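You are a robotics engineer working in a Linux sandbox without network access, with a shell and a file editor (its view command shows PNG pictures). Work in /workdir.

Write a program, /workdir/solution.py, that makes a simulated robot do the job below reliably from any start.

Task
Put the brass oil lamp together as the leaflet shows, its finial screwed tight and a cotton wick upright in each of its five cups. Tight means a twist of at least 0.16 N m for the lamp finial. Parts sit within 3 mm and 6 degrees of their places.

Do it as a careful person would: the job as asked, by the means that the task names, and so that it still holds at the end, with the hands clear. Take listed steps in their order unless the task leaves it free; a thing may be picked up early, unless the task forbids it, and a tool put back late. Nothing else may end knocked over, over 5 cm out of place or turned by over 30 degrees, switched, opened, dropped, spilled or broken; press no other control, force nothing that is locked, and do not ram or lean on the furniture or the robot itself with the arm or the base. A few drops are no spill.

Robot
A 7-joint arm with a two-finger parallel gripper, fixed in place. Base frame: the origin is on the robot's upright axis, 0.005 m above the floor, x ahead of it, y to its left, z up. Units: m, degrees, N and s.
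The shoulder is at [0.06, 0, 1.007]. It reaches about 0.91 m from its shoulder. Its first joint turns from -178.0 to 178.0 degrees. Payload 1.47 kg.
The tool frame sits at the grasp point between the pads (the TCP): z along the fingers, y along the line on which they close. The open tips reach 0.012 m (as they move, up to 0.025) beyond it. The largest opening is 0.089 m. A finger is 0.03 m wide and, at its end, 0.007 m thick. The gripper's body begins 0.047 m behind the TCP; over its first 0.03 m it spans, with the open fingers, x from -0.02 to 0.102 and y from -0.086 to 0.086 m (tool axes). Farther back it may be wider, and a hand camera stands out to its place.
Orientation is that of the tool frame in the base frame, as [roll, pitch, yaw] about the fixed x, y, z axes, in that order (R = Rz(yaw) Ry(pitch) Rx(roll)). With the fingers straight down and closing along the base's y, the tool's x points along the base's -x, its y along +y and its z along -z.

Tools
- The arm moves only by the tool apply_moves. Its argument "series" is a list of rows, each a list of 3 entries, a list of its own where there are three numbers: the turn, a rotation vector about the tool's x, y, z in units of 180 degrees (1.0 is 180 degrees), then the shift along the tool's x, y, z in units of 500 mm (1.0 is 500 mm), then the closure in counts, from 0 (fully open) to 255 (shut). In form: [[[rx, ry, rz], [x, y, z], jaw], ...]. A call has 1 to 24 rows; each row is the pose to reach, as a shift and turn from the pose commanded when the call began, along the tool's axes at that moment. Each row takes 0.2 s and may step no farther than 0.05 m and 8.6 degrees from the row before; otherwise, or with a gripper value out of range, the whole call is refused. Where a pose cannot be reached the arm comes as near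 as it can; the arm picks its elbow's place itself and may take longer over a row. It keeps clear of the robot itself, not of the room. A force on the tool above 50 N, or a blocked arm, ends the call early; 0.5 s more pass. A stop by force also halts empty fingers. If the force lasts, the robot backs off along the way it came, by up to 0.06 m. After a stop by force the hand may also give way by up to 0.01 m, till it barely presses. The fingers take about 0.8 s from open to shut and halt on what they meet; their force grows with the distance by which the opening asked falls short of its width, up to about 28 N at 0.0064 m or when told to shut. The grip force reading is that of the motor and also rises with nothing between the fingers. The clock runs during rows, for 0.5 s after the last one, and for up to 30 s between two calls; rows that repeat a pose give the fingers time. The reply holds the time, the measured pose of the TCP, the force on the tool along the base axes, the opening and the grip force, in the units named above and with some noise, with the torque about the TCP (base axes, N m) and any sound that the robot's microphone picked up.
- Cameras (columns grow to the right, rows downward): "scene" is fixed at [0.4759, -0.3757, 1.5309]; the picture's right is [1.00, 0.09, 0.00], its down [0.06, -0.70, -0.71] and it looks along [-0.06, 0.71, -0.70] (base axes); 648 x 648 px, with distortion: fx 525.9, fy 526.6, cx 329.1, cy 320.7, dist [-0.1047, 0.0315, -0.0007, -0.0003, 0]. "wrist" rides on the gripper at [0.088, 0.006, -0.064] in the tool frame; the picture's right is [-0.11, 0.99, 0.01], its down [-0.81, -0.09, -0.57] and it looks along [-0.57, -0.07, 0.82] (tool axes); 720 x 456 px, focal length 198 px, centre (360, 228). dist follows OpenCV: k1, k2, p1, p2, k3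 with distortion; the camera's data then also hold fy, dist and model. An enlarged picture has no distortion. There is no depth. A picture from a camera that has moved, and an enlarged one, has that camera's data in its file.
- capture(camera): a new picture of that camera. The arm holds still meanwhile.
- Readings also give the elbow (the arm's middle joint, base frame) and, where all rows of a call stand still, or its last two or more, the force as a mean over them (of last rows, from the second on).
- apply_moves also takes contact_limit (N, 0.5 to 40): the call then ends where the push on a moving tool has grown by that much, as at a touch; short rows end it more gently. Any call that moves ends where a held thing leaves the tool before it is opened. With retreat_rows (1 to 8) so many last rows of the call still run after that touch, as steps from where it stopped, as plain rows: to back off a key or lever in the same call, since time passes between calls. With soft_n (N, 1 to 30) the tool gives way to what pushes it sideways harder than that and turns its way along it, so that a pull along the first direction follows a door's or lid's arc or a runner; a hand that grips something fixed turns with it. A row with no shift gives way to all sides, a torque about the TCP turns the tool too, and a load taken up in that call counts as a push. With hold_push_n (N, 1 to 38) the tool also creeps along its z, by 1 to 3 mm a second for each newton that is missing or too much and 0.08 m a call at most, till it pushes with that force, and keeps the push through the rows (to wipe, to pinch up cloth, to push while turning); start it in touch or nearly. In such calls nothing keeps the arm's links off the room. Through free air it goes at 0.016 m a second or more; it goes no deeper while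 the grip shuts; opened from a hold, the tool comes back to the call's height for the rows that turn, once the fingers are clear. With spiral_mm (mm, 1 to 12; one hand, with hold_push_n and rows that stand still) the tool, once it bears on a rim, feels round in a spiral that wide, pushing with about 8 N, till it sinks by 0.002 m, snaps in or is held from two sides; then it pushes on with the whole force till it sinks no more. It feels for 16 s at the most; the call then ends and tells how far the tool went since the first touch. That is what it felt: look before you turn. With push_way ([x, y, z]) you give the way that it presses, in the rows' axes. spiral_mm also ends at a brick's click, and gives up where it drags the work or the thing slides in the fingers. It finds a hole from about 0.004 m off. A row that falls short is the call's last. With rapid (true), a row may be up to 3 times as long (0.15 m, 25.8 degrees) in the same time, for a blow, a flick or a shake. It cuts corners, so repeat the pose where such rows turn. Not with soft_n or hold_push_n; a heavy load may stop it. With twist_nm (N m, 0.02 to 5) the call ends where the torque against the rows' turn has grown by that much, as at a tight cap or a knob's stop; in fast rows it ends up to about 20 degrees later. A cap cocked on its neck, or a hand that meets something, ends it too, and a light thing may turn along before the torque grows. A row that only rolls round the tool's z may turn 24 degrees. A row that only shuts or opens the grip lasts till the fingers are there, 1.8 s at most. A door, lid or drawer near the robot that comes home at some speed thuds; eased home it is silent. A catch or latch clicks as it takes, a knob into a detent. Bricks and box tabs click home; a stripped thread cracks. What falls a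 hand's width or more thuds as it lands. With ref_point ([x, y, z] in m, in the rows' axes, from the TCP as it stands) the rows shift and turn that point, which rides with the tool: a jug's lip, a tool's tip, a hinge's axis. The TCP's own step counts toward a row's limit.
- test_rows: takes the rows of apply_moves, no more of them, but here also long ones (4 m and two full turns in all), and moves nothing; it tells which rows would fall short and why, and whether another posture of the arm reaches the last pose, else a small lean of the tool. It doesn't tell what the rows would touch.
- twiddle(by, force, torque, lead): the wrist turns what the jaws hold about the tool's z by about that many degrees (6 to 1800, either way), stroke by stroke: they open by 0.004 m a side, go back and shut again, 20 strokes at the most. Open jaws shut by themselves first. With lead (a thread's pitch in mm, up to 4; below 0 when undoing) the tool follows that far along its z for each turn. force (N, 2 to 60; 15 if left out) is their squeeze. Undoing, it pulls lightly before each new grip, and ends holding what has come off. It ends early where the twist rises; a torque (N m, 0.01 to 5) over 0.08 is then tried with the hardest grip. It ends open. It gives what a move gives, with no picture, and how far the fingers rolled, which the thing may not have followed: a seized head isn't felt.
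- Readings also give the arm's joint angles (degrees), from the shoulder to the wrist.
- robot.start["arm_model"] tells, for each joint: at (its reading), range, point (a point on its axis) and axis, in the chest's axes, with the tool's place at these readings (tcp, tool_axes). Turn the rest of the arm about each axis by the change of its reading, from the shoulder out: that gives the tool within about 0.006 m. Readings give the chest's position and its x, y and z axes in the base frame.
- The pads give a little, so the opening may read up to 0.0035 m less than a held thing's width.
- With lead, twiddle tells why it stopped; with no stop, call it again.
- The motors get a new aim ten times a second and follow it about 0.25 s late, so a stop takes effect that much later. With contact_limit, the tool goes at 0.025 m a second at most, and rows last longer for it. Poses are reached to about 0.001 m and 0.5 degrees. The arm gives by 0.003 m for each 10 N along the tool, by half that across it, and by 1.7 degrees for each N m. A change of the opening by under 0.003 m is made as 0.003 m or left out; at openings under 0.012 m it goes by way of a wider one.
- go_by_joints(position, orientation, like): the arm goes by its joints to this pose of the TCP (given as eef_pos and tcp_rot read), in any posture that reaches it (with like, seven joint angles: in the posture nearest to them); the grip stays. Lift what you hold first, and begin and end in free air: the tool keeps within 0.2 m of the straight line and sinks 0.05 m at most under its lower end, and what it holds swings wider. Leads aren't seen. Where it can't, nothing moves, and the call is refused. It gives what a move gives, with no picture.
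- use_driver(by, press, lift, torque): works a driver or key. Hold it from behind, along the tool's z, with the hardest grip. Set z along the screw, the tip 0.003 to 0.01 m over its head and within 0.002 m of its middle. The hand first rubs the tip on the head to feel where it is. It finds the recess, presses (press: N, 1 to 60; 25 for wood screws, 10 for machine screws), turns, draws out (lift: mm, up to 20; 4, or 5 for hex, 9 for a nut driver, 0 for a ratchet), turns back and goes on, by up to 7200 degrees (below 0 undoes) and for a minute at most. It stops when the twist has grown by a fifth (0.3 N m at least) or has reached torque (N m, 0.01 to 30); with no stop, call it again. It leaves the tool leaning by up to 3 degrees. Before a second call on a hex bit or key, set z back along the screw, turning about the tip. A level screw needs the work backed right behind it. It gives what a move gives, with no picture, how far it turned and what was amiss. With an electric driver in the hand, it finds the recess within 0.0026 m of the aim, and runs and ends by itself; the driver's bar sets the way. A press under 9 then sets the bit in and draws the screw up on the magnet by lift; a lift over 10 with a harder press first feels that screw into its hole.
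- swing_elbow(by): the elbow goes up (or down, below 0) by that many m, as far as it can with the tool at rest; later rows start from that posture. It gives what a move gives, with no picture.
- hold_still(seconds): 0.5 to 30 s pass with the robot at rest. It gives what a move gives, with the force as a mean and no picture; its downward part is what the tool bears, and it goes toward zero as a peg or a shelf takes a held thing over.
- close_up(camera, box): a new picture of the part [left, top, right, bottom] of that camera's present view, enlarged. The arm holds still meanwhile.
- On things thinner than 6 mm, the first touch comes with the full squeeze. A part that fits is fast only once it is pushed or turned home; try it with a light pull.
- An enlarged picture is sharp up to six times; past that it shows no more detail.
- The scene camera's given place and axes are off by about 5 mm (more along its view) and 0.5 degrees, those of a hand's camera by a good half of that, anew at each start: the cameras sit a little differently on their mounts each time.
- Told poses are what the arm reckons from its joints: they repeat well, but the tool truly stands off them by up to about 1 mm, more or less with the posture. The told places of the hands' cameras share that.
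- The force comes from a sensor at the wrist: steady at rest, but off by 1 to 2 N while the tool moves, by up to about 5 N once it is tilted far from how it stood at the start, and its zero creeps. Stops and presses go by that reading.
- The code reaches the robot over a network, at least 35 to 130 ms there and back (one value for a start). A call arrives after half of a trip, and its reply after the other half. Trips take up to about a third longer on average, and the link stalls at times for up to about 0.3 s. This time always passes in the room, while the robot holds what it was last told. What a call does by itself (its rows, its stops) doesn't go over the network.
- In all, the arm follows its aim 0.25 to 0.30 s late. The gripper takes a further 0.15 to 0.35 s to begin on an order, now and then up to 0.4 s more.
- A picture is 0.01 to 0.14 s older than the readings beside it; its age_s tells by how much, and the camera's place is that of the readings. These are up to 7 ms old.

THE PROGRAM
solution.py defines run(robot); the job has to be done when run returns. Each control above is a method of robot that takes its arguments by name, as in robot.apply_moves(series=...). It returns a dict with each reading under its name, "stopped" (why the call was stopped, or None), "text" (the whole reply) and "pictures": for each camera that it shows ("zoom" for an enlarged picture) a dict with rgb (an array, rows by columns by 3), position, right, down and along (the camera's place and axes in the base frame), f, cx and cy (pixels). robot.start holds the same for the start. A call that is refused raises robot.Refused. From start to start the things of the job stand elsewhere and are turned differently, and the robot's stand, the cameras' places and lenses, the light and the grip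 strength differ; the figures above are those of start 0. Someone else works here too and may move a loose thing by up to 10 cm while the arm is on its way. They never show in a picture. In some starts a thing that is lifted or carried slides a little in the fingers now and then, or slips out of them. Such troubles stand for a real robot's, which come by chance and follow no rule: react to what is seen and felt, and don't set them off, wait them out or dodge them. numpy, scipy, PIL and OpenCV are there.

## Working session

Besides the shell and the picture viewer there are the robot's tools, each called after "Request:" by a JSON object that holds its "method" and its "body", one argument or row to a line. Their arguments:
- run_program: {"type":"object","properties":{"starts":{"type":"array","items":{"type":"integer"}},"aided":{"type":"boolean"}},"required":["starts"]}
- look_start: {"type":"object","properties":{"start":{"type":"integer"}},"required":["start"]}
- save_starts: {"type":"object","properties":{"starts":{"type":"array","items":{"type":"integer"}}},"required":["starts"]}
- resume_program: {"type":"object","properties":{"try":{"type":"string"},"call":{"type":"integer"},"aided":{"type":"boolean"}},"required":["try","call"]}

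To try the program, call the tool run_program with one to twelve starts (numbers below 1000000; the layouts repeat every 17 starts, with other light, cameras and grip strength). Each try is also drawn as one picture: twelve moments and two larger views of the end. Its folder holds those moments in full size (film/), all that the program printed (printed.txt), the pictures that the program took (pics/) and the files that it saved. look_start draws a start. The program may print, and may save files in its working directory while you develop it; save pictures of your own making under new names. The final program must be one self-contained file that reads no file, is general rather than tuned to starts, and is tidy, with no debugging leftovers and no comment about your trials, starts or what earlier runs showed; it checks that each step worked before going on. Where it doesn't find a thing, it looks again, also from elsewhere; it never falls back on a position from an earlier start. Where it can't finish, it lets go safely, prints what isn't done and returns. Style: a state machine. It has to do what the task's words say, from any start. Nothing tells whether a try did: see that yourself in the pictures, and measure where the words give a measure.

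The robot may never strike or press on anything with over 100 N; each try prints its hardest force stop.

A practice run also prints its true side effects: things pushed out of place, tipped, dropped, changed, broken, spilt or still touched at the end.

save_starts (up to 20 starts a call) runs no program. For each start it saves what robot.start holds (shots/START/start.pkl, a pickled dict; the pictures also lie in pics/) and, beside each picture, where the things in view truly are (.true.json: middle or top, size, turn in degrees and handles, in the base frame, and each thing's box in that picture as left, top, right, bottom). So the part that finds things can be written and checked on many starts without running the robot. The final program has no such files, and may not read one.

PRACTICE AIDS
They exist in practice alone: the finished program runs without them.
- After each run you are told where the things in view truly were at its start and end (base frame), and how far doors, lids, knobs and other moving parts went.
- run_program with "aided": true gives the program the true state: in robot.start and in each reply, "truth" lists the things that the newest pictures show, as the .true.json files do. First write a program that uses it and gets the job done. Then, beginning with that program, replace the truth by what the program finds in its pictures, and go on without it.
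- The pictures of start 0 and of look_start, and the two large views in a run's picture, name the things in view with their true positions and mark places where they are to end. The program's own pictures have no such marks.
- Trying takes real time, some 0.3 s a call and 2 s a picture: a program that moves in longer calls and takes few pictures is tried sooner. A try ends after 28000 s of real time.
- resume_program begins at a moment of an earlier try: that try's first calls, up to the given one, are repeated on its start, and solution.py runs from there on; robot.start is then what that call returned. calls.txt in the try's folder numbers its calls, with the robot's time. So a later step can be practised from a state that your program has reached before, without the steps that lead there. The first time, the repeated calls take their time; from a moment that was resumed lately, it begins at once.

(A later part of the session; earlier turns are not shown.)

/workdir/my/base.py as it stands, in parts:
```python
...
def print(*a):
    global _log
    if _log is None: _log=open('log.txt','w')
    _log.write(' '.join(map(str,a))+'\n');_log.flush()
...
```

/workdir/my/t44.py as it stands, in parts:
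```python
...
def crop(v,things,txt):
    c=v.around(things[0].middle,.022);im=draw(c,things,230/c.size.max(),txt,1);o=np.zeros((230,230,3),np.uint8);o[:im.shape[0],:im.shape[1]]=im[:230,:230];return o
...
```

Request:
{"method": "run_program", "body": {
  "starts": [144,145,146,147,148,149,150,151,152,153,154,156]
}}

```text
start 144: the program ran to its end; ended at 907 s after 642 calls; force stops 0; side effects: none; picture: runs/048_start144/film.png
truly, at the start (base frame, m): lamp foot middle [0.351, 0.243, 0.846], turned 31.0 degrees; lamp bell middle [0.126, 0.325, 0.768], turned -50.0 degrees; wide lamp collar middle [0.171, 0.375, 0.759], turned 36.0 degrees; lamp vase middle [0.296, 0.52, 0.777], turned -141.0 degrees; narrow lamp collar middle [0.113, 0.559, 0.759], turned 108.0 degrees; lamp neck middle [0.219, 0.582, 0.766], turned 6.0 degrees; lamp oil dish middle [0.605, 0.223, 0.769], turned -85.0 degrees; cotton wick middle [0.512, 0.326, 0.753], turned 97.0 degrees; cotton wick middle [0.512, 0.005, 0.765], turned -85.0 degrees; cotton wick middle [0.595, 0.063, 0.765], turned -169.0 degrees; cotton wick middle [0.461, 0.019, 0.753], turned 128.0 degrees; cotton wick middle [0.504, 0.042, 0.765], turned -67.0 degrees; lamp finial middle [0.084, 0.501, 0.765], turned -19.0 degrees; oil lamp leaflet middle [0.554, 0.564, 0.87], turned -52.0 degrees; lamp wick board middle [0.576, 0.133, 0.745], turned -39.0 degrees
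truly, at the end (base frame, m): lamp foot middle [0.351, 0.243, 0.846], turned 31.0 degrees; lamp bell middle [0.352, 0.244, 0.783], turned -86.0 degrees; wide lamp collar middle [0.351, 0.244, 0.806], turned -9.0 degrees; lamp vase middle [0.352, 0.243, 0.839], turned -165.0 degrees; narrow lamp collar middle [0.351, 0.243, 0.872], turned 72.0 degrees; lamp neck middle [0.352, 0.244, 0.893], turned -6.0 degrees; lamp oil dish middle [0.355, 0.247, 0.924], turned -54.0 degrees; cotton wick middle [0.298, 0.245, 0.934], turned 109.0 degrees; cotton wick middle [0.395, 0.213, 0.934], turned -115.0 degrees; cotton wick middle [0.395, 0.276, 0.934], turned -177.0 degrees; cotton wick middle [0.334, 0.194, 0.934], turned 157.0 degrees; cotton wick middle [0.334, 0.295, 0.934], turned 25.0 degrees; lamp finial middle [0.351, 0.243, 0.965], turned 115.0 degrees; lamp stem board middle [0.147, 0.486, 0.745], turned -51.0 degrees; oil lamp leaflet middle [0.554, 0.564, 0.87], turned -52.0 degrees
Setback: the wick isn't where it was.
The lamp is put together.

start 145: the program ran to its end; ended at 921 s after 620 calls; force stops 0; side effects: none; picture: runs/048_start145/film.png
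truly, at the start (base frame, m): lamp foot middle [0.339, 0.352, 0.862], turned 110.0 degrees; lamp bell middle [0.371, 0.624, 0.769], turned -141.0 degrees; wide lamp collar middle [0.252, 0.546, 0.759], turned -60.0 degrees; lamp vase middle [0.291, 0.602, 0.78], turned -161.0 degrees; narrow lamp collar middle [0.327, 0.719, 0.759], turned 31.0 degrees; lamp neck middle [0.111, 0.58, 0.767], turned 128.0 degrees; lamp oil dish middle [0.568, 0.215, 0.77], turned -168.0 degrees; cotton wick middle [0.505, 0.292, 0.755], turned 141.0 degrees; cotton wick middle [0.479, 0.149, 0.766], turned 30.0 degrees; cotton wick middle [0.561, 0.046, 0.766], turned -66.0 degrees; cotton wick middle [0.678, 0.242, 0.766], turned -102.0 degrees; cotton wick middle [0.582, 0.066, 0.766], turned -174.0 degrees; lamp finial middle [0.204, 0.687, 0.766], turned 65.0 degrees; lamp wick board middle [0.561, 0.157, 0.745], turned -58.0 degrees
truly, at the end (base frame, m): lamp foot middle [0.339, 0.352, 0.862], turned 110.0 degrees; lamp bell middle [0.339, 0.352, 0.79], turned -147.0 degrees; wide lamp collar middle [0.339, 0.351, 0.817], turned -114.0 degrees; lamp vase middle [0.338, 0.352, 0.854], turned 175.0 degrees; narrow lamp collar middle [0.339, 0.351, 0.892], turned 37.0 degrees; lamp neck middle [0.338, 0.352, 0.916], turned 80.0 degrees; lamp oil dish middle [0.342, 0.347, 0.952], turned -144.0 degrees; cotton wick middle [0.281, 0.371, 0.963], turned 156.0 degrees; cotton wick middle [0.375, 0.303, 0.963], turned -17.0 degrees; cotton wick middle [0.302, 0.304, 0.963], turned -34.0 degrees; cotton wick middle [0.396, 0.372, 0.963], turned -69.0 degrees; cotton wick middle [0.338, 0.414, 0.963], turned -127.0 degrees; lamp finial middle [0.339, 0.352, 0.999], turned 97.0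 degrees; lamp stem board middle [0.248, 0.587, 0.745], turned -61.0 degrees
The lamp is put together.

start 146: the program ran to its end; ended at 929 s after 609 calls; force stops 0; side effects: none; picture: runs/048_start146/film.png
truly, at the start (base frame, m): lamp foot middle [0.411, 0.002, 0.863], turned 146.0 degrees; lamp bell middle [0.582, 0.341, 0.777], turned -126.0 degrees; wide lamp collar middle [0.357, 0.209, 0.767], turned -17.0 degrees; lamp vase middle [0.531, 0.257, 0.787], turned 87.0 degrees; narrow lamp collar middle [0.426, 0.196, 0.767], turned -164.0 degrees; lamp neck middle [0.456, 0.245, 0.775], turned 110.0 degrees; lamp oil dish middle [0.484, -0.249, 0.778], turned -81.0 degrees; cotton wick middle [0.356, -0.138, 0.774], turned 51.0 degrees; cotton wick middle [0.567, -0.154, 0.774], turned 99.0 degrees; cotton wick middle [0.5, -0.349, 0.774], turned -26.0 degrees; cotton wick middle [0.322, -0.293, 0.774], turned 118.0 degrees; cotton wick middle [0.348, -0.345, 0.774], turned 61.0 degrees; lamp finial middle [0.407, 0.392, 0.774], turned 38.0 degrees; lamp stem board middle [0.499, 0.286, 0.753], turned -93.0 degrees; oil lamp leaflet middle [0.768, -0.041, 0.874], turned -99.0 degrees
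truly, at the end (base frame, m): lamp foot middle [0.411, 0.002, 0.863], turned 146.0 degrees; lamp bell middle [0.41, 0.003, 0.795], turned -174.0 degrees; wide lamp collar middle [0.411, 0.002, 0.82], turned -122.0 degrees; lamp vase middle [0.411, 0.002, 0.855], turned 52.0 degrees; narrow lamp collar middle [0.41, 0.002, 0.89], turned 166.0 degrees; lamp neck middle [0.411, 0.002, 0.913], turned 80.0 degrees; lamp oil dish middle [0.415, 0.0, 0.946], turned -114.0 degrees; cotton wick middle [0.355, -0.011, 0.957], turned 31.0 degrees; cotton wick middle [0.463, -0.021, 0.957], turned 90.0 degrees; cotton wick middle [0.449, 0.045, 0.957], turned 45.0 degrees; cotton wick middle [0.404, -0.055, 0.957], turned 81.0 degrees; cotton wick middle [0.382, 0.052, 0.957], turned 71.0 degrees; lamp finial middle [0.411, 0.002, 0.99], turned -3.0 degrees; lamp stem board middle [0.499, 0.286, 0.753], turned -93.0 degrees
The lamp is put together.

start 147: the program ran to its end; ended at 941 s after 683 calls; force stops 0; side effects: none; picture: runs/048_start147/film.png
truly, at the start (base frame, m): lamp foot middle [0.425, -0.127, 0.844], turned -117.0 degrees; lamp bell middle [0.43, 0.259, 0.765], turned 120.0 degrees; wide lamp collar middle [0.278, 0.174, 0.75], turned 76.0 degrees; lamp vase middle [0.51, 0.195, 0.775], turned -173.0 degrees; narrow lamp collar middle [0.558, 0.074, 0.756], turned 108.0 degrees; lamp neck middle [0.354, 0.187, 0.763], turned 143.0 degrees; lamp oil dish middle [0.506, -0.474, 0.766], turned 178.0 degrees; cotton wick middle [0.398, -0.279, 0.762], turned -105.0 degrees; cotton wick middle [0.554, -0.314, 0.762], turned -87.0 degrees; cotton wick middle [0.394, -0.387, 0.762], turned 173.0 degrees; cotton wick middle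 [0.261, -0.353, 0.762], turned -143.0 degrees; cotton wick middle [0.312, -0.456, 0.762], turned 8.0 degrees; lamp finial middle [0.338, 0.121, 0.762], turned 111.0 degrees; oil lamp leaflet middle [0.716, -0.121, 0.861], turned -107.0 degrees; lamp wick board middle [0.406, -0.376, 0.742], turned -107.0 degrees; lamp stem board middle [0.449, 0.154, 0.742], turned -92.0 degrees
truly, at the end (base frame, m): lamp foot middle [0.426, -0.126, 0.844], turned -118.0 degrees; lamp bell middle [0.426, -0.126, 0.781], turned 65.0 degrees; wide lamp collar middle [0.426, -0.126, 0.804], turned 34.0 degrees; lamp vase middle [0.426, -0.126, 0.837], turned 148.0 degrees; narrow lamp collar middle [0.426, -0.126, 0.87], turned 84.0 degrees; lamp neck middle [0.425, -0.127, 0.891], turned 89.0 degrees; lamp oil dish middle [0.425, -0.132, 0.922], turned 174.0 degrees; cotton wick middle [0.398, -0.081, 0.932], turned -83.0 degrees; cotton wick middle [0.42, -0.18, 0.932], turned -57.0 degrees; cotton wick middle [0.373, -0.138, 0.932], turned -128.0 degrees; cotton wick middle [0.461, -0.087, 0.932], turned -34.0 degrees; cotton wick middle [0.475, -0.149, 0.932], turned 51.0 degrees; lamp finial middle [0.426, -0.126, 0.964], turned 101.0 degrees; lamp stem board middle [0.449, 0.154, 0.742], turned -92.0 degrees; oil lamp leaflet middle [0.716, -0.121, 0.861], turned -107.0 degrees
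Setback: the finial isn't where it was.
The lamp is put together.

start 148: the program ran to its end; ended at 882 s after 602 calls; force stops 0; side effects: none; picture: runs/048_start148/film.png
truly, at the start (base frame, m): lamp foot middle [0.331, 0.276, 0.864], turned -19.0 degrees; lamp bell middle [0.246, 0.604, 0.775], turned 156.0 degrees; wide lamp collar middle [0.171, 0.585, 0.765], turned -130.0 degrees; lamp vase middle [0.354, 0.48, 0.786], turned 151.0 degrees; narrow lamp collar middle [0.07, 0.551, 0.765], turned -114.0 degrees; lamp neck middle [0.079, 0.412, 0.773], turned -151.0 degrees; lamp oil dish middle [0.588, 0.151, 0.776], turned -37.0 degrees; cotton wick middle [0.511, 0.231, 0.772], turned -146.0 degrees; cotton wick middle [0.496, -0.075, 0.772], turned -110.0 degrees; cotton wick middle [0.504, 0.049, 0.772], turned 150.0 degrees; cotton wick middle [0.402, 0.061, 0.772], turned -131.0 degrees; cotton wick middle [0.519, 0.008, 0.772], turned -98.0 degrees; lamp finial middle [0.063, 0.516, 0.772], turned 34.0 degrees; lamp wick board middle [0.543, 0.099, 0.752], turned -45.0 degrees; oil lamp leaflet middle [0.59, 0.521, 0.875], turned -33.0 degrees
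truly, at the end (base frame, m): lamp foot middle [0.331, 0.276, 0.864], turned -19.0 degrees; lamp bell middle [0.332, 0.277, 0.795], turned 108.0 degrees; wide lamp collar middle [0.331, 0.276, 0.82], turned -166.0 degrees; lamp vase middle [0.331, 0.277, 0.857], turned 138.0 degrees; narrow lamp collar middle [0.331, 0.277, 0.893], turned 150.0 degrees; lamp neck middle [0.331, 0.277, 0.916], turned 101.0 degrees; lamp oil dish middle [0.332, 0.282, 0.951], turned -6.0 degrees; cotton wick middle [0.39, 0.288, 0.961], turned -132.0 degrees; cotton wick middle [0.293, 0.233, 0.961], turned -57.0 degrees; cotton wick middle [0.339, 0.336, 0.961], turned -151.0 degrees; cotton wick middle [0.361, 0.225, 0.961], turned 171.0 degrees; cotton wick middle [0.278, 0.301, 0.961], turned -51.0 degrees; lamp finial middle [0.331, 0.276, 0.996], turned -161.0 degrees; lamp stem board middle [0.195, 0.497, 0.752], turned -61.0 degrees
The lamp is put together.

start 149: the program ran to its end; ended at 892 s after 599 calls; force stops 0; side effects: none; picture: runs/048_start149/film.png
truly, at the start (base frame, m): lamp foot middle [0.431, 0.458, 0.863], turned -85.0 degrees; lamp bell middle [0.097, 0.531, 0.771], turned -140.0 degrees; wide lamp collar middle [0.167, 0.592, 0.766], turned -31.0 degrees; lamp vase middle [0.218, 0.484, 0.787], turned 23.0 degrees; narrow lamp collar middle [0.322, 0.647, 0.766], turned -160.0 degrees; lamp neck middle [0.312, 0.757, 0.774], turned 122.0 degrees; lamp oil dish middle [0.66, 0.298, 0.777], turned -6.0 degrees; cotton wick middle [0.484, 0.252, 0.761], turned -165.0 degrees; cotton wick middle [0.582, 0.212, 0.773], turned -139.0 degrees; cotton wick middle [0.62, 0.116, 0.773], turned 23.0 degrees; cotton wick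 middle [0.456, 0.172, 0.773], turned 179.0 degrees; cotton wick middle [0.692, 0.164, 0.773], turned 77.0 degrees; lamp finial middle [0.25, 0.765, 0.773], turned 50.0 degrees; lamp stem board middle [0.258, 0.608, 0.752], turned -43.0 degrees
truly, at the end (base frame, m): lamp foot middle [0.431, 0.458, 0.863], turned -85.0 degrees; lamp bell middle [0.432, 0.458, 0.794], turned 166.0 degrees; wide lamp collar middle [0.431, 0.458, 0.819], turned -60.0 degrees; lamp vase middle [0.431, 0.458, 0.855], turned -1.0 degrees; narrow lamp collar middle [0.431, 0.458, 0.891], turned 163.0 degrees; lamp neck middle [0.431, 0.458, 0.914], turned 86.0 degrees; lamp oil dish middle [0.429, 0.463, 0.948], turned 17.0 degrees; cotton wick middle [0.414, 0.513, 0.958], turned -172.0 degrees; cotton wick middle [0.478, 0.492, 0.958], turned -110.0 degrees; cotton wick middle [0.478, 0.423, 0.958], turned -20.0 degrees; cotton wick middle [0.412, 0.404, 0.958], turned -156.0 degrees; cotton wick middle [0.373, 0.459, 0.958], turned 83.0 degrees; lamp finial middle [0.431, 0.458, 0.993], turned -83.0 degrees
The lamp is put together.

start 150: the program ran to its end; ended at 948 s after 620 calls; force stops 0; side effects: none; picture: runs/048_start150/film.png
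truly, at the start (base frame, m): lamp foot middle [0.414, -0.064, 0.851], turned 80.0 degrees; lamp bell middle [0.562, 0.333, 0.762], turned 108.0 degrees; wide lamp collar middle [0.322, 0.176, 0.745], turned 163.0 degrees; lamp vase middle [0.512, 0.198, 0.773], turned -162.0 degrees; narrow lamp collar middle [0.465, 0.322, 0.752], turned -165.0 degrees; lamp neck middle [0.397, 0.242, 0.76], turned -97.0 degrees; lamp oil dish middle [0.475, -0.348, 0.763], turned 117.0 degrees; cotton wick middle [0.526, -0.193, 0.748], turned -164.0 degrees; cotton wick middle [0.302, -0.246, 0.76], turned -28.0 degrees; cotton wick middle [0.406, -0.46, 0.76], turned 49.0 degrees; cotton wick middle [0.305, -0.355, 0.76], turned -52.0 degrees; cotton wick middle [0.33, -0.457, 0.76], turned -125.0 degrees; lamp finial middle [0.661, 0.285, 0.745], turned 48.0 degrees; lamp stem board middle [0.486, 0.212, 0.739], turned -91.0 degrees; oil lamp leaflet middle [0.779, -0.028, 0.862], turned -109.0 degrees
truly, at the end (base frame, m): lamp foot middle [0.414, -0.064, 0.851], turned 80.0 degrees; lamp bell middle [0.414, -0.065, 0.782], turned 55.0 degrees; wide lamp collar middle [0.414, -0.064, 0.807], turned 134.0 degrees; lamp vase middle [0.414, -0.064, 0.843], turned 161.0 degrees; narrow lamp collar middle [0.414, -0.065, 0.879], turned 129.0 degrees; lamp neck middle [0.414, -0.064, 0.902], turned -169.0 degrees; lamp oil dish middle [0.409, -0.066, 0.936], turned 108.0 degrees; cotton wick middle [0.469, -0.083, 0.947], turned -140.0 degrees; cotton wick middle [0.45, -0.018, 0.947], turned 68.0 degrees; cotton wick middle [0.358, -0.083, 0.947], turned 98.0 degrees; cotton wick middle [0.379, -0.018, 0.947], turned -33.0 degrees; cotton wick middle [0.414, -0.123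, 0.947], turned -143.0 degrees; lamp finial middle [0.414, -0.064, 0.981], turned -149.0 degrees; lamp stem board middle [0.486, 0.212, 0.739], turned -91.0 degrees
The lamp is put together.

start 151: the program ran to its end; ended at 910 s after 623 calls; force stops 0; side effects: none; picture: runs/048_start151/film.png
truly, at the start (base frame, m): lamp foot middle [0.425, 0.041, 0.843], turned 113.0 degrees; lamp bell middle [0.446, 0.256, 0.762], turned -5.0 degrees; wide lamp collar middle [0.269, 0.238, 0.745], turned -36.0 degrees; lamp vase middle [0.548, 0.268, 0.772], turned 108.0 degrees; narrow lamp collar middle [0.427, 0.425, 0.753], turned 132.0 degrees; lamp neck middle [0.424, 0.336, 0.76], turned 6.0 degrees; lamp oil dish middle [0.592, -0.187, 0.763], turned -15.0 degrees; cotton wick middle [0.459, -0.098, 0.76], turned 110.0 degrees; cotton wick middle [0.279, -0.116, 0.748], turned -124.0 degrees; cotton wick middle [0.375, -0.266, 0.76], turned -43.0 degrees; cotton wick middle [0.329, -0.154, 0.76], turned 109.0 degrees; cotton wick middle [0.504, -0.274, 0.76], turned 13.0 degrees; lamp finial middle [0.261, 0.379, 0.751], turned 138.0 degrees; lamp wick board middle [0.456, -0.202, 0.74], turned -86.0 degrees; oil lamp leaflet middle [0.709, 0.141, 0.861], turned -85.0 degrees
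truly, at the end (base frame, m): lamp foot middle [0.425, 0.041, 0.843], turned 113.0 degrees; lamp bell middle [0.426, 0.041, 0.779], turned -35.0 degrees; wide lamp collar middle [0.425, 0.04, 0.802], turned -41.0 degrees; lamp vase middle [0.425, 0.04, 0.836], turned 79.0 degrees; narrow lamp collar middle [0.425, 0.041, 0.869], turned 90.0 degrees; lamp neck middle [0.426, 0.041, 0.891], turned -24.0 degrees; lamp oil dish middle [0.421, 0.043, 0.922], turned 61.0 degrees; cotton wick middle [0.481, 0.046, 0.932], turned 148.0 degrees; cotton wick middle [0.379, 0.067, 0.932], turned -24.0 degrees; cotton wick middle [0.387, 0.003, 0.932], turned 28.0 degrees; cotton wick middle [0.438, 0.095, 0.932], turned -161.0 degrees; cotton wick middle [0.449, -0.011, 0.932], turned -13.0 degrees; lamp finial middle [0.425, 0.041, 0.965], turned -76.0 degrees; lamp wick board middle [0.456, -0.202, 0.74], turned -86.0 degrees
The lamp is put together.

start 152: the program ran to its end; ended at 934 s after 597 calls; force stops 0; side effects: none; picture: runs/048_start152/film.png
truly, at the start (base frame, m): lamp foot middle [0.42, 0.361, 0.837], turned -92.0 degrees; lamp bell middle [0.229, 0.629, 0.759], turned -85.0 degrees; wide lamp collar middle [0.263, 0.732, 0.75], turned 42.0 degrees; lamp vase middle [0.074, 0.505, 0.768], turned 170.0 degrees; narrow lamp collar middle [0.095, 0.59, 0.75], turned 50.0 degrees; lamp neck middle [0.165, 0.433, 0.757], turned 156.0 degrees; lamp oil dish middle [0.672, 0.279, 0.76], turned 137.0 degrees; cotton wick middle [0.53, 0.264, 0.756], turned 118.0 degrees; cotton wick middle [0.613, 0.038, 0.756], turned -133.0 degrees; cotton wick middle [0.662, 0.085, 0.756], turned 39.0 degrees; cotton wick middle [0.487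, 0.207, 0.756], turned 119.0 degrees; cotton wick middle [0.748, 0.196, 0.756], turned -55.0 degrees; lamp finial middle [0.251, 0.423, 0.749], turned -44.0 degrees; lamp stem board middle [0.215, 0.57, 0.737], turned -45.0 degrees
truly, at the end (base frame, m): lamp foot middle [0.42, 0.361, 0.837], turned -92.0 degrees; lamp bell middle [0.421, 0.361, 0.774], turned -79.0 degrees; wide lamp collar middle [0.421, 0.361, 0.797], turned 60.0 degrees; lamp vase middle [0.42, 0.361, 0.83], turned 116.0 degrees; narrow lamp collar middle [0.42, 0.361, 0.862], turned 8.0 degrees; lamp neck middle [0.421, 0.361, 0.883], turned 73.0 degrees; lamp oil dish middle [0.419, 0.356, 0.914], turned 168.0 degrees; cotton wick middle [0.398, 0.409, 0.924], turned 136.0 degrees; cotton wick middle [0.409, 0.31, 0.924], turned -74.0 degrees; cotton wick middle [0.368, 0.355, 0.924], turned 46.0 degrees; cotton wick middle [0.466, 0.333, 0.924], turned 73.0 degrees; cotton wick middle [0.459, 0.397, 0.924], turned -30.0 degrees; lamp finial middle [0.42, 0.361, 0.955], turned -174.0 degrees; lamp stem board middle [0.215, 0.57, 0.737], turned -45.0 degrees
The lamp is put together.

start 153: the program ran to its end; ended at 1009 s after 671 calls; force stops 0; side effects: none; picture: runs/048_start153/film.png
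truly, at the start (base frame, m): lamp foot middle [0.335, 0.377, 0.858], turned 128.0 degrees; lamp bell middle [0.203, 0.754, 0.764], turned 105.0 degrees; wide lamp collar middle [0.038, 0.526, 0.754], turned 144.0 degrees; lamp vase middle [0.216, 0.605, 0.776], turned -37.0 degrees; narrow lamp collar middle [0.121, 0.606, 0.754], turned 122.0 degrees; lamp neck middle [0.089, 0.68, 0.762], turned 131.0 degrees; lamp oil dish middle [0.702, 0.242, 0.765], turned -22.0 degrees; cotton wick middle [0.459, 0.191, 0.762], turned 155.0 degrees; cotton wick middle [0.356, 0.177, 0.75], turned -58.0 degrees; cotton wick middle [0.599, 0.096, 0.762], turned 81.0 degrees; cotton wick middle [0.489, 0.029, 0.75], turned 115.0 degrees; cotton wick middle [0.494, 0.08, 0.762], turned 155.0 degrees; lamp finial middle [0.145, 0.439, 0.755], turned -76.0 degrees; oil lamp leaflet middle [0.554, 0.575, 0.862], turned -44.0 degrees; lamp wick board middle [0.569, 0.173, 0.74], turned -43.0 degrees
truly, at the end (base frame, m): lamp foot middle [0.335, 0.376, 0.858], turned 128.0 degrees; lamp bell middle [0.334, 0.376, 0.785], turned 124.0 degrees; wide lamp collar middle [0.335, 0.376, 0.812], turned 72.0 degrees; lamp vase middle [0.335, 0.376, 0.85], turned -61.0 degrees; narrow lamp collar middle [0.334, 0.376, 0.887], turned 80.0 degrees; lamp neck middle [0.335, 0.377, 0.912], turned 48.0 degrees; lamp oil dish middle [0.335, 0.382, 0.947], turned 0.0 degrees; cotton wick middle [0.298, 0.326, 0.958], turned -175.0 degrees; cotton wick middle [0.371, 0.326, 0.958], turned -84.0 degrees; cotton wick middle [0.393, 0.395, 0.958], turned 117.0 degrees; cotton wick middle [0.276, 0.396, 0.958], turned -150.0 degrees; cotton wick middle [0.335, 0.438, 0.958], turned -139.0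 degrees; lamp finial middle [0.335, 0.376, 0.995], turned -33.0 degrees; lamp stem board middle [0.141, 0.59, 0.74], turned -57.0 degrees
Setback: a part slipped out of the fingers.
Setback: the wick isn't where it was.
The lamp is put together.

start 154: the program ran to its end; ended at 1750 s after 2087 calls; force stops 0; side effects: samai vase was dropped, not set down; picture: runs/048_start154/film.png
truly, at the start (base frame, m): lamp foot middle [0.346, 0.354, 0.853], turned 43.0 degrees; lamp bell middle [0.157, 0.659, 0.766], turned 75.0 degrees; wide lamp collar middle [0.107, 0.401, 0.756], turned -131.0 degrees; lamp vase middle [0.23, 0.555, 0.777], turned 11.0 degrees; narrow lamp collar middle [0.154, 0.543, 0.756], turned -178.0 degrees; lamp neck middle [0.171, 0.418, 0.764], turned -47.0 degrees; lamp oil dish middle [0.605, 0.265, 0.767], turned -10.0 degrees; cotton wick middle [0.494, 0.297, 0.763], turned 100.0 degrees; cotton wick middle [0.496, 0.09, 0.763], turned 82.0 degrees; cotton wick middle [0.563, 0.128, 0.763], turned 35.0 degrees; cotton wick middle [0.444, 0.153, 0.763], turned -91.0 degrees; cotton wick middle [0.547, 0.168, 0.763], turned -95.0 degrees; lamp finial middle [0.009, 0.585, 0.763], turned 126.0 degrees; lamp stem board middle [0.158, 0.575, 0.742], turned -46.0 degrees
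truly, at the end (base frame, m): lamp foot middle [0.346, 0.355, 0.853], turned 43.0 degrees; lamp bell middle [0.346, 0.354, 0.784], turned 100.0 degrees; wide lamp collar middle [0.345, 0.354, 0.809], turned -173.0 degrees; lamp vase middle [0.154, -0.156, 0.064], turned -160.0 degrees; narrow lamp collar middle [0.154, 0.543, 0.756], turned -178.0 degrees; lamp neck middle [0.171, 0.418, 0.764], turned -47.0 degrees; lamp oil dish middle [0.605, 0.265, 0.767], turned -10.0 degrees; cotton wick middle [0.494, 0.297, 0.763], turned 100.0 degrees; cotton wick middle [0.496, 0.09, 0.763], turned 82.0 degrees; cotton wick middle [0.563, 0.128, 0.763], turned 35.0 degrees; cotton wick middle [0.444, 0.153, 0.763], turned -91.0 degrees; cotton wick middle [0.547, 0.168, 0.763], turned -95.0 degrees; lamp finial middle [0.011, 0.587, 0.763], turned 36.0 degrees; lamp wick board middle [0.561, 0.204, 0.742], turned -38.0 degrees
Setback: a part slipped out of the fingers.
Setback: the vase isn't to be seen.
Setback: the vase isn't to be seen.
Setback: the vase isn't to be seen.
Setback: the vase isn't to be seen.
Setback: the vase isn't to be seen.
Setback: the vase isn't to be seen.
Setback: the vase isn't where it was.
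Setback: the vase isn't to be seen.
Setback: the vase isn't to be seen.
Setback: the vase isn't to be seen.
Setback: the vase isn't where it was.
Not done: the vase isn't in its place; the narrow collar isn't in its place; the neck isn't in its place; the oil dish isn't in its place; the finial isn't in its place; the wick isn't in its place; the wick isn't in its place; the wick isn't in its place; the wick isn't in its place; the wick isn't in its place.

start 156: the program ran to its end; ended at 991 s after 684 calls; force stops 0; side effects: none; picture: runs/048_start156/film.png
truly, at the start (base frame, m): lamp foot middle [0.335, 0.369, 0.854], turned 31.0 degrees; lamp bell middle [0.173, 0.618, 0.776], turned 174.0 degrees; wide lamp collar middle [0.161, 0.466, 0.767], turned -127.0 degrees; lamp vase middle [0.333, 0.679, 0.765], turned 148.0 degrees; narrow lamp collar middle [0.192, 0.724, 0.767], turned -69.0 degrees; lamp neck middle [0.076, 0.611, 0.774], turned -77.0 degrees; lamp oil dish middle [0.567, 0.191, 0.777], turned -1.0 degrees; cotton wick middle [0.429, 0.272, 0.761], turned 44.0 degrees; cotton wick middle [0.418, 0.023, 0.774], turned -27.0 degrees; cotton wick middle [0.5, -0.007, 0.774], turned -42.0 degrees; cotton wick middle [0.315, 0.121, 0.761], turned 19.0 degrees; cotton wick middle [0.425, 0.102, 0.774], turned -147.0 degrees; lamp finial middle [0.045, 0.478, 0.774], turned 150.0 degrees; lamp wick board middle [0.508, 0.14, 0.754], turned -56.0 degrees
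truly, at the end (base frame, m): lamp foot middle [0.335, 0.368, 0.854], turned 31.0 degrees; lamp bell middle [0.335, 0.368, 0.792], turned -171.0 degrees; wide lamp collar middle [0.335, 0.368, 0.815], turned -133.0 degrees; lamp vase middle [0.335, 0.368, 0.847], turned -168.0 degrees; narrow lamp collar middle [0.334, 0.369, 0.88], turned -107.0 degrees; lamp neck middle [0.335, 0.368, 0.901], turned -99.0 degrees; lamp oil dish middle [0.333, 0.373, 0.932], turned 30.0 degrees; cotton wick middle [0.309, 0.415, 0.942], turned 51.0 degrees; cotton wick middle [0.33, 0.316, 0.942], turned 39.0 degrees; cotton wick middle [0.371, 0.408, 0.942], turned -2.0 degrees; cotton wick middle [0.384, 0.346, 0.942], turned -27.0 degrees; cotton wick middle [0.283, 0.357, 0.942], turned -141.0 degrees; lamp finial middle [0.335, 0.368, 0.973], turned 10.0 degrees; lamp wick board middle [0.508, 0.14, 0.754], turned -56.0 degrees; oil lamp leaflet middle [0.518, 0.537, 0.88], turned -48.0 degrees
The lamp is put together.
```

```bash
cd /workdir && md5sum solution.py && wc -l solution.py && ls runs | grep '^048' && cat runs/048_start154/printed.txt && ls runs/048_start154 && grep -nE "TRACE|open\(|pickle|imwrite|truth" solution.py | head
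```

```text
b79701bab7b6285189ff9a14df140e77  solution.py
2263 solution.py
048_start144
048_start145
048_start146
048_start147
048_start148
048_start149
048_start150
048_start151
048_start152
048_start153
048_start154
048_start156
Setback: a part slipped out of the fingers.
Setback: the vase isn't to be seen.
Setback: the vase isn't to be seen.
Setback: the vase isn't to be seen.
Setback: the vase isn't to be seen.
Setback: the vase isn't to be seen.
Setback: the vase isn't to be seen.
Setback: the vase isn't where it was.
Setback: the vase isn't to be seen.
Setback: the vase isn't to be seen.
Setback: the vase isn't to be seen.
Setback: the vase isn't where it was.
Not done: the vase isn't in its place; the narrow collar isn't in its place; the neck isn't in its place; the oil dish isn't in its place; the finial isn't in its place; the wick isn't in its place; the wick isn't in its place; the wick isn't in its place; the wick isn't in its place; the wick isn't in its place.
calls.txt
film
film.png
pics
printed.txt
solution.py
```

View /workdir/runs/048_start154/film.png

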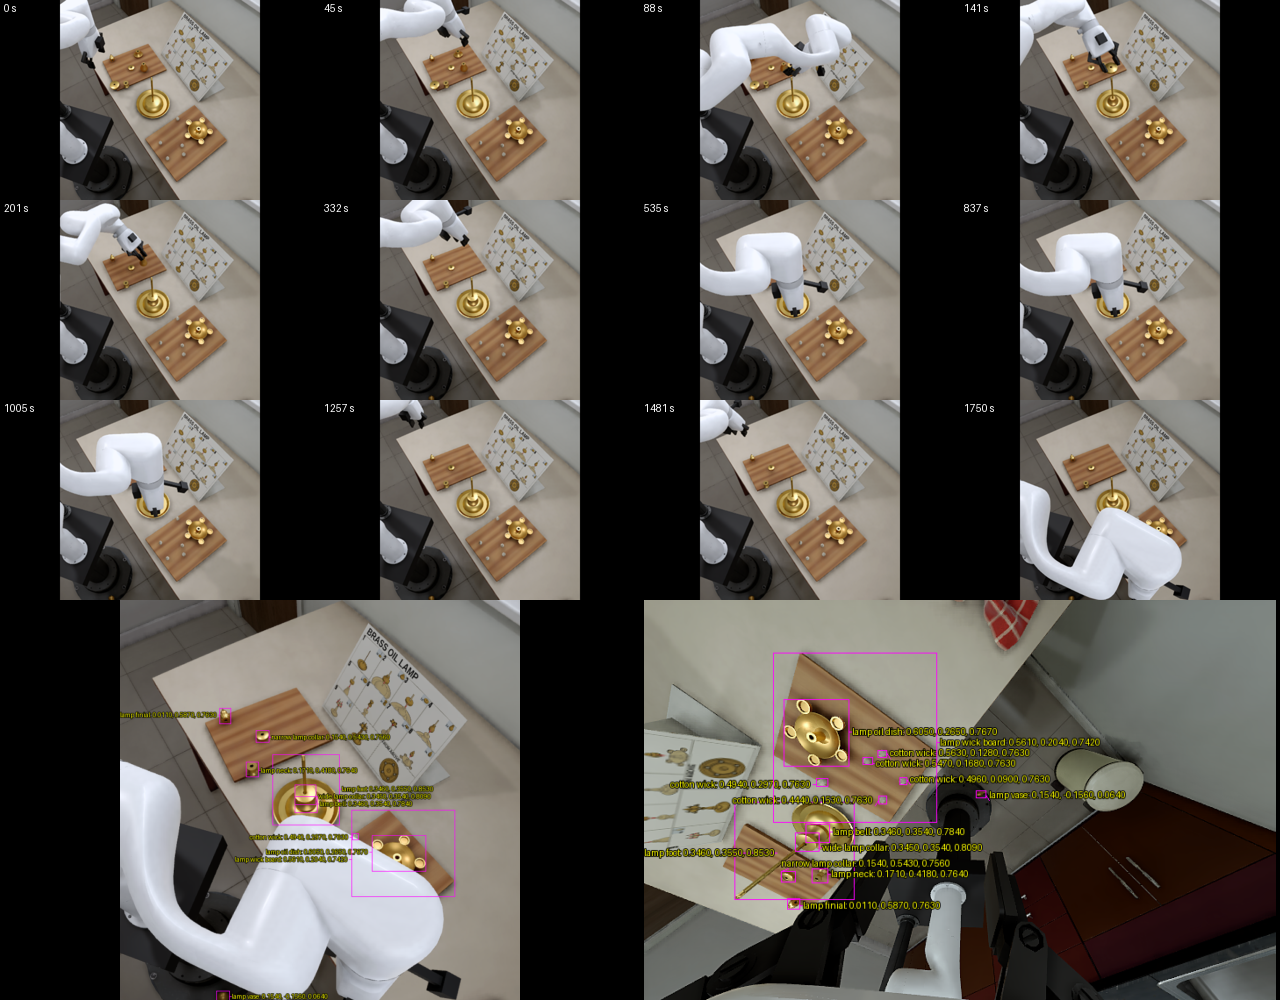

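```bash
cd /workdir && ls runs/048_start144/film; ls runs/048_start144/pics | tail -8; for s in 144 145 146 147 148 149 150 151 152 153 156; do echo "== $s"; cat runs/048_start$s/printed.txt; grep -i twiddle runs/048_start$s/calls.txt | tail -2 | cut -c1-260; done; grep -n "" runs/048_start154/calls.txt | sed -n '95,135p' | cut -c1-200
```

```text
00_0s.png
01_33s.png
02_54s.png
03_99s.png
04_144s.png
05_181s.png
06_255s.png
07_321s.png
08_448s.png
09_717s.png
10_796s.png
11_907s.png
689_zoom.json
689_zoom.png
690_zoom.json
690_zoom.png
691_zoom.json
691_zoom.png
692_zoom.json
692_zoom.png
== 144
Setback: the wick isn't where it was.
The lamp is put together.
406 611.2 s twiddle
407 637.1 s twiddle
== 145
The lamp is put together.
419 641.0 s twiddle
420 676.6 s twiddle
== 146
The lamp is put together.
407 626.2 s twiddle
408 690.6 s twiddle
== 147
Setback: the finial isn't where it was.
The lamp is put together.
482 629.4 s twiddle
483 700.5 s twiddle
== 148
The lamp is put together.
401 616.1 s twiddle
402 641.7 s twiddle
== 149
The lamp is put together.
398 560.8 s twiddle
399 639.8 s twiddle
== 150
The lamp is put together.
419 644.5 s twiddle
420 704.6 s twiddle
== 151
The lamp is put together.
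421 628.3 s twiddle
422 665.2 s twiddle
== 152
The lamp is put together.
396 637.8 s twiddle
397 675.5 s twiddle
== 153
Setback: a part slipped out of the fingers.
Setback: the wick isn't where it was.
The lamp is put together.
434 676.0 s twiddle
435 724.1 s twiddle
== 156
The lamp is put together.
483 720.3 s twiddle
484 746.2 s twiddle
95:95 68.2 s close_up
96:96 71.7 s apply_moves
97:97 72.9 s apply_moves
98:98 74.8 s apply_moves
99:99 76.3 s apply_moves
100:100 78.3 s apply_moves
101:101 81.3 s apply_moves
102:102 82.3 s apply_moves
103:103 83.3 s hold_still
104:104 83.4 s close_up
105:105 85.3 s apply_moves
106:106 86.4 s hold_still
107:107 86.4 s close_up
108:108 88.4 s apply_moves
109:109 89.4 s apply_moves
110:110 91.0 s apply_moves
111:111 92.0 s hold_still
112:112 95.6 s apply_moves
113:113 100.9 s apply_moves
114:114 104.3 s apply_moves
115:115 106.3 s apply_moves
116:116 107.3 s hold_still
117:117 108.3 s apply_moves
118:118 109.7 s apply_moves
119:119 110.8 s hold_still
120:120 111.9 s apply_moves
121:121 113.5 s apply_moves
122:122 115.5 s apply_moves
123:123 117.0 s go_by_joints
124:124 118.0 s hold_still
125:125 118.1 s close_up
126:126 118.1 s close_up
127:127 118.2 s close_up
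128:128 118.2 s close_up
129:129 120.2 s go_by_joints
130:130 121.3 s hold_still
131:131 121.3 s close_up
132:132 121.3 s close_up
133:133 121.4 s close_up
134:134 121.5 s close_up
135:135 124.9 s go_by_joints
```

```bash
cd /workdir && python3 - <<'E'
from PIL import Image, ImageDraw
import glob
ss=[144,145,146,147,148,149,150,151,152,153,156]
W=440
M=Image.new('RGB',(4*W,3*W))
for i,s in enumerate(ss):
    f=sorted(glob.glob(f'runs/048_start{s}/film/*.png'))[-1]
    im=Image.open(f).convert('RGB'); print(s,f,im.size)
    w,h=im.size
    im=im.crop((int(w*.15),int(h*.12),int(w*.85),int(h*.82))).resize((W,W),Image.LANCZOS)
    ImageDraw.Draw(im).text((5,5),str(s),fill=(255,0,0))
    M.paste(im,((i%4)*W,(i//4)*W))
M.save('/tmp/ends048.png')
E
```

```text
144 runs/048_start144/film/11_907s.png (640, 400)
145 runs/048_start145/film/11_921s.png (640, 400)
146 runs/048_start146/film/11_929s.png (640, 400)
147 runs/048_start147/film/11_941s.png (640, 400)
148 runs/048_start148/film/11_882s.png (640, 400)
149 runs/048_start149/film/11_892s.png (640, 400)
150 runs/048_start150/film/11_948s.png (640, 400)
151 runs/048_start151/film/11_910s.png (640, 400)
152 runs/048_start152/film/11_934s.png (640, 400)
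153 runs/048_start153/film/11_1009s.png (640, 400)
156 runs/048_start156/film/11_991s.png (640, 400)
```

View /tmp/ends048.png

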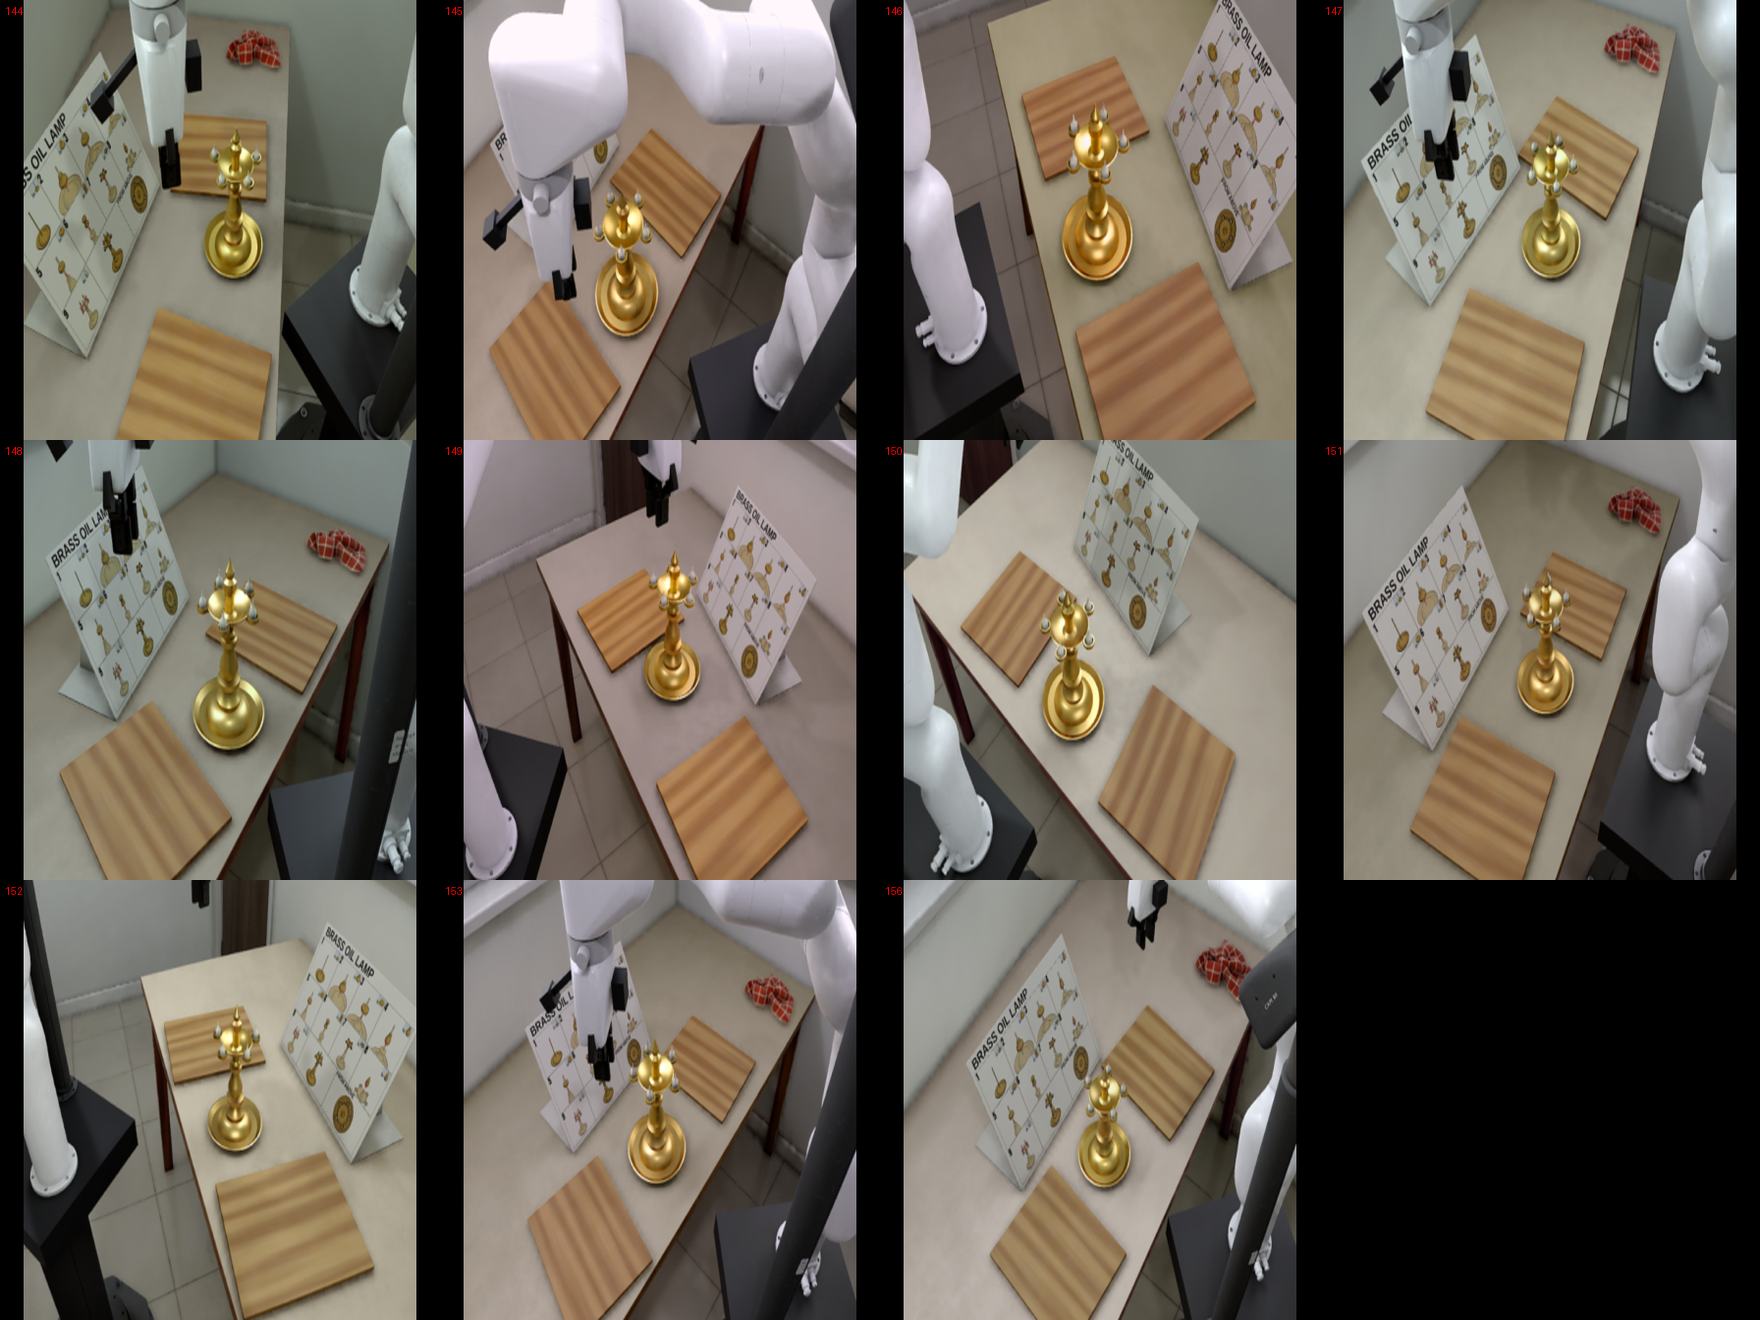

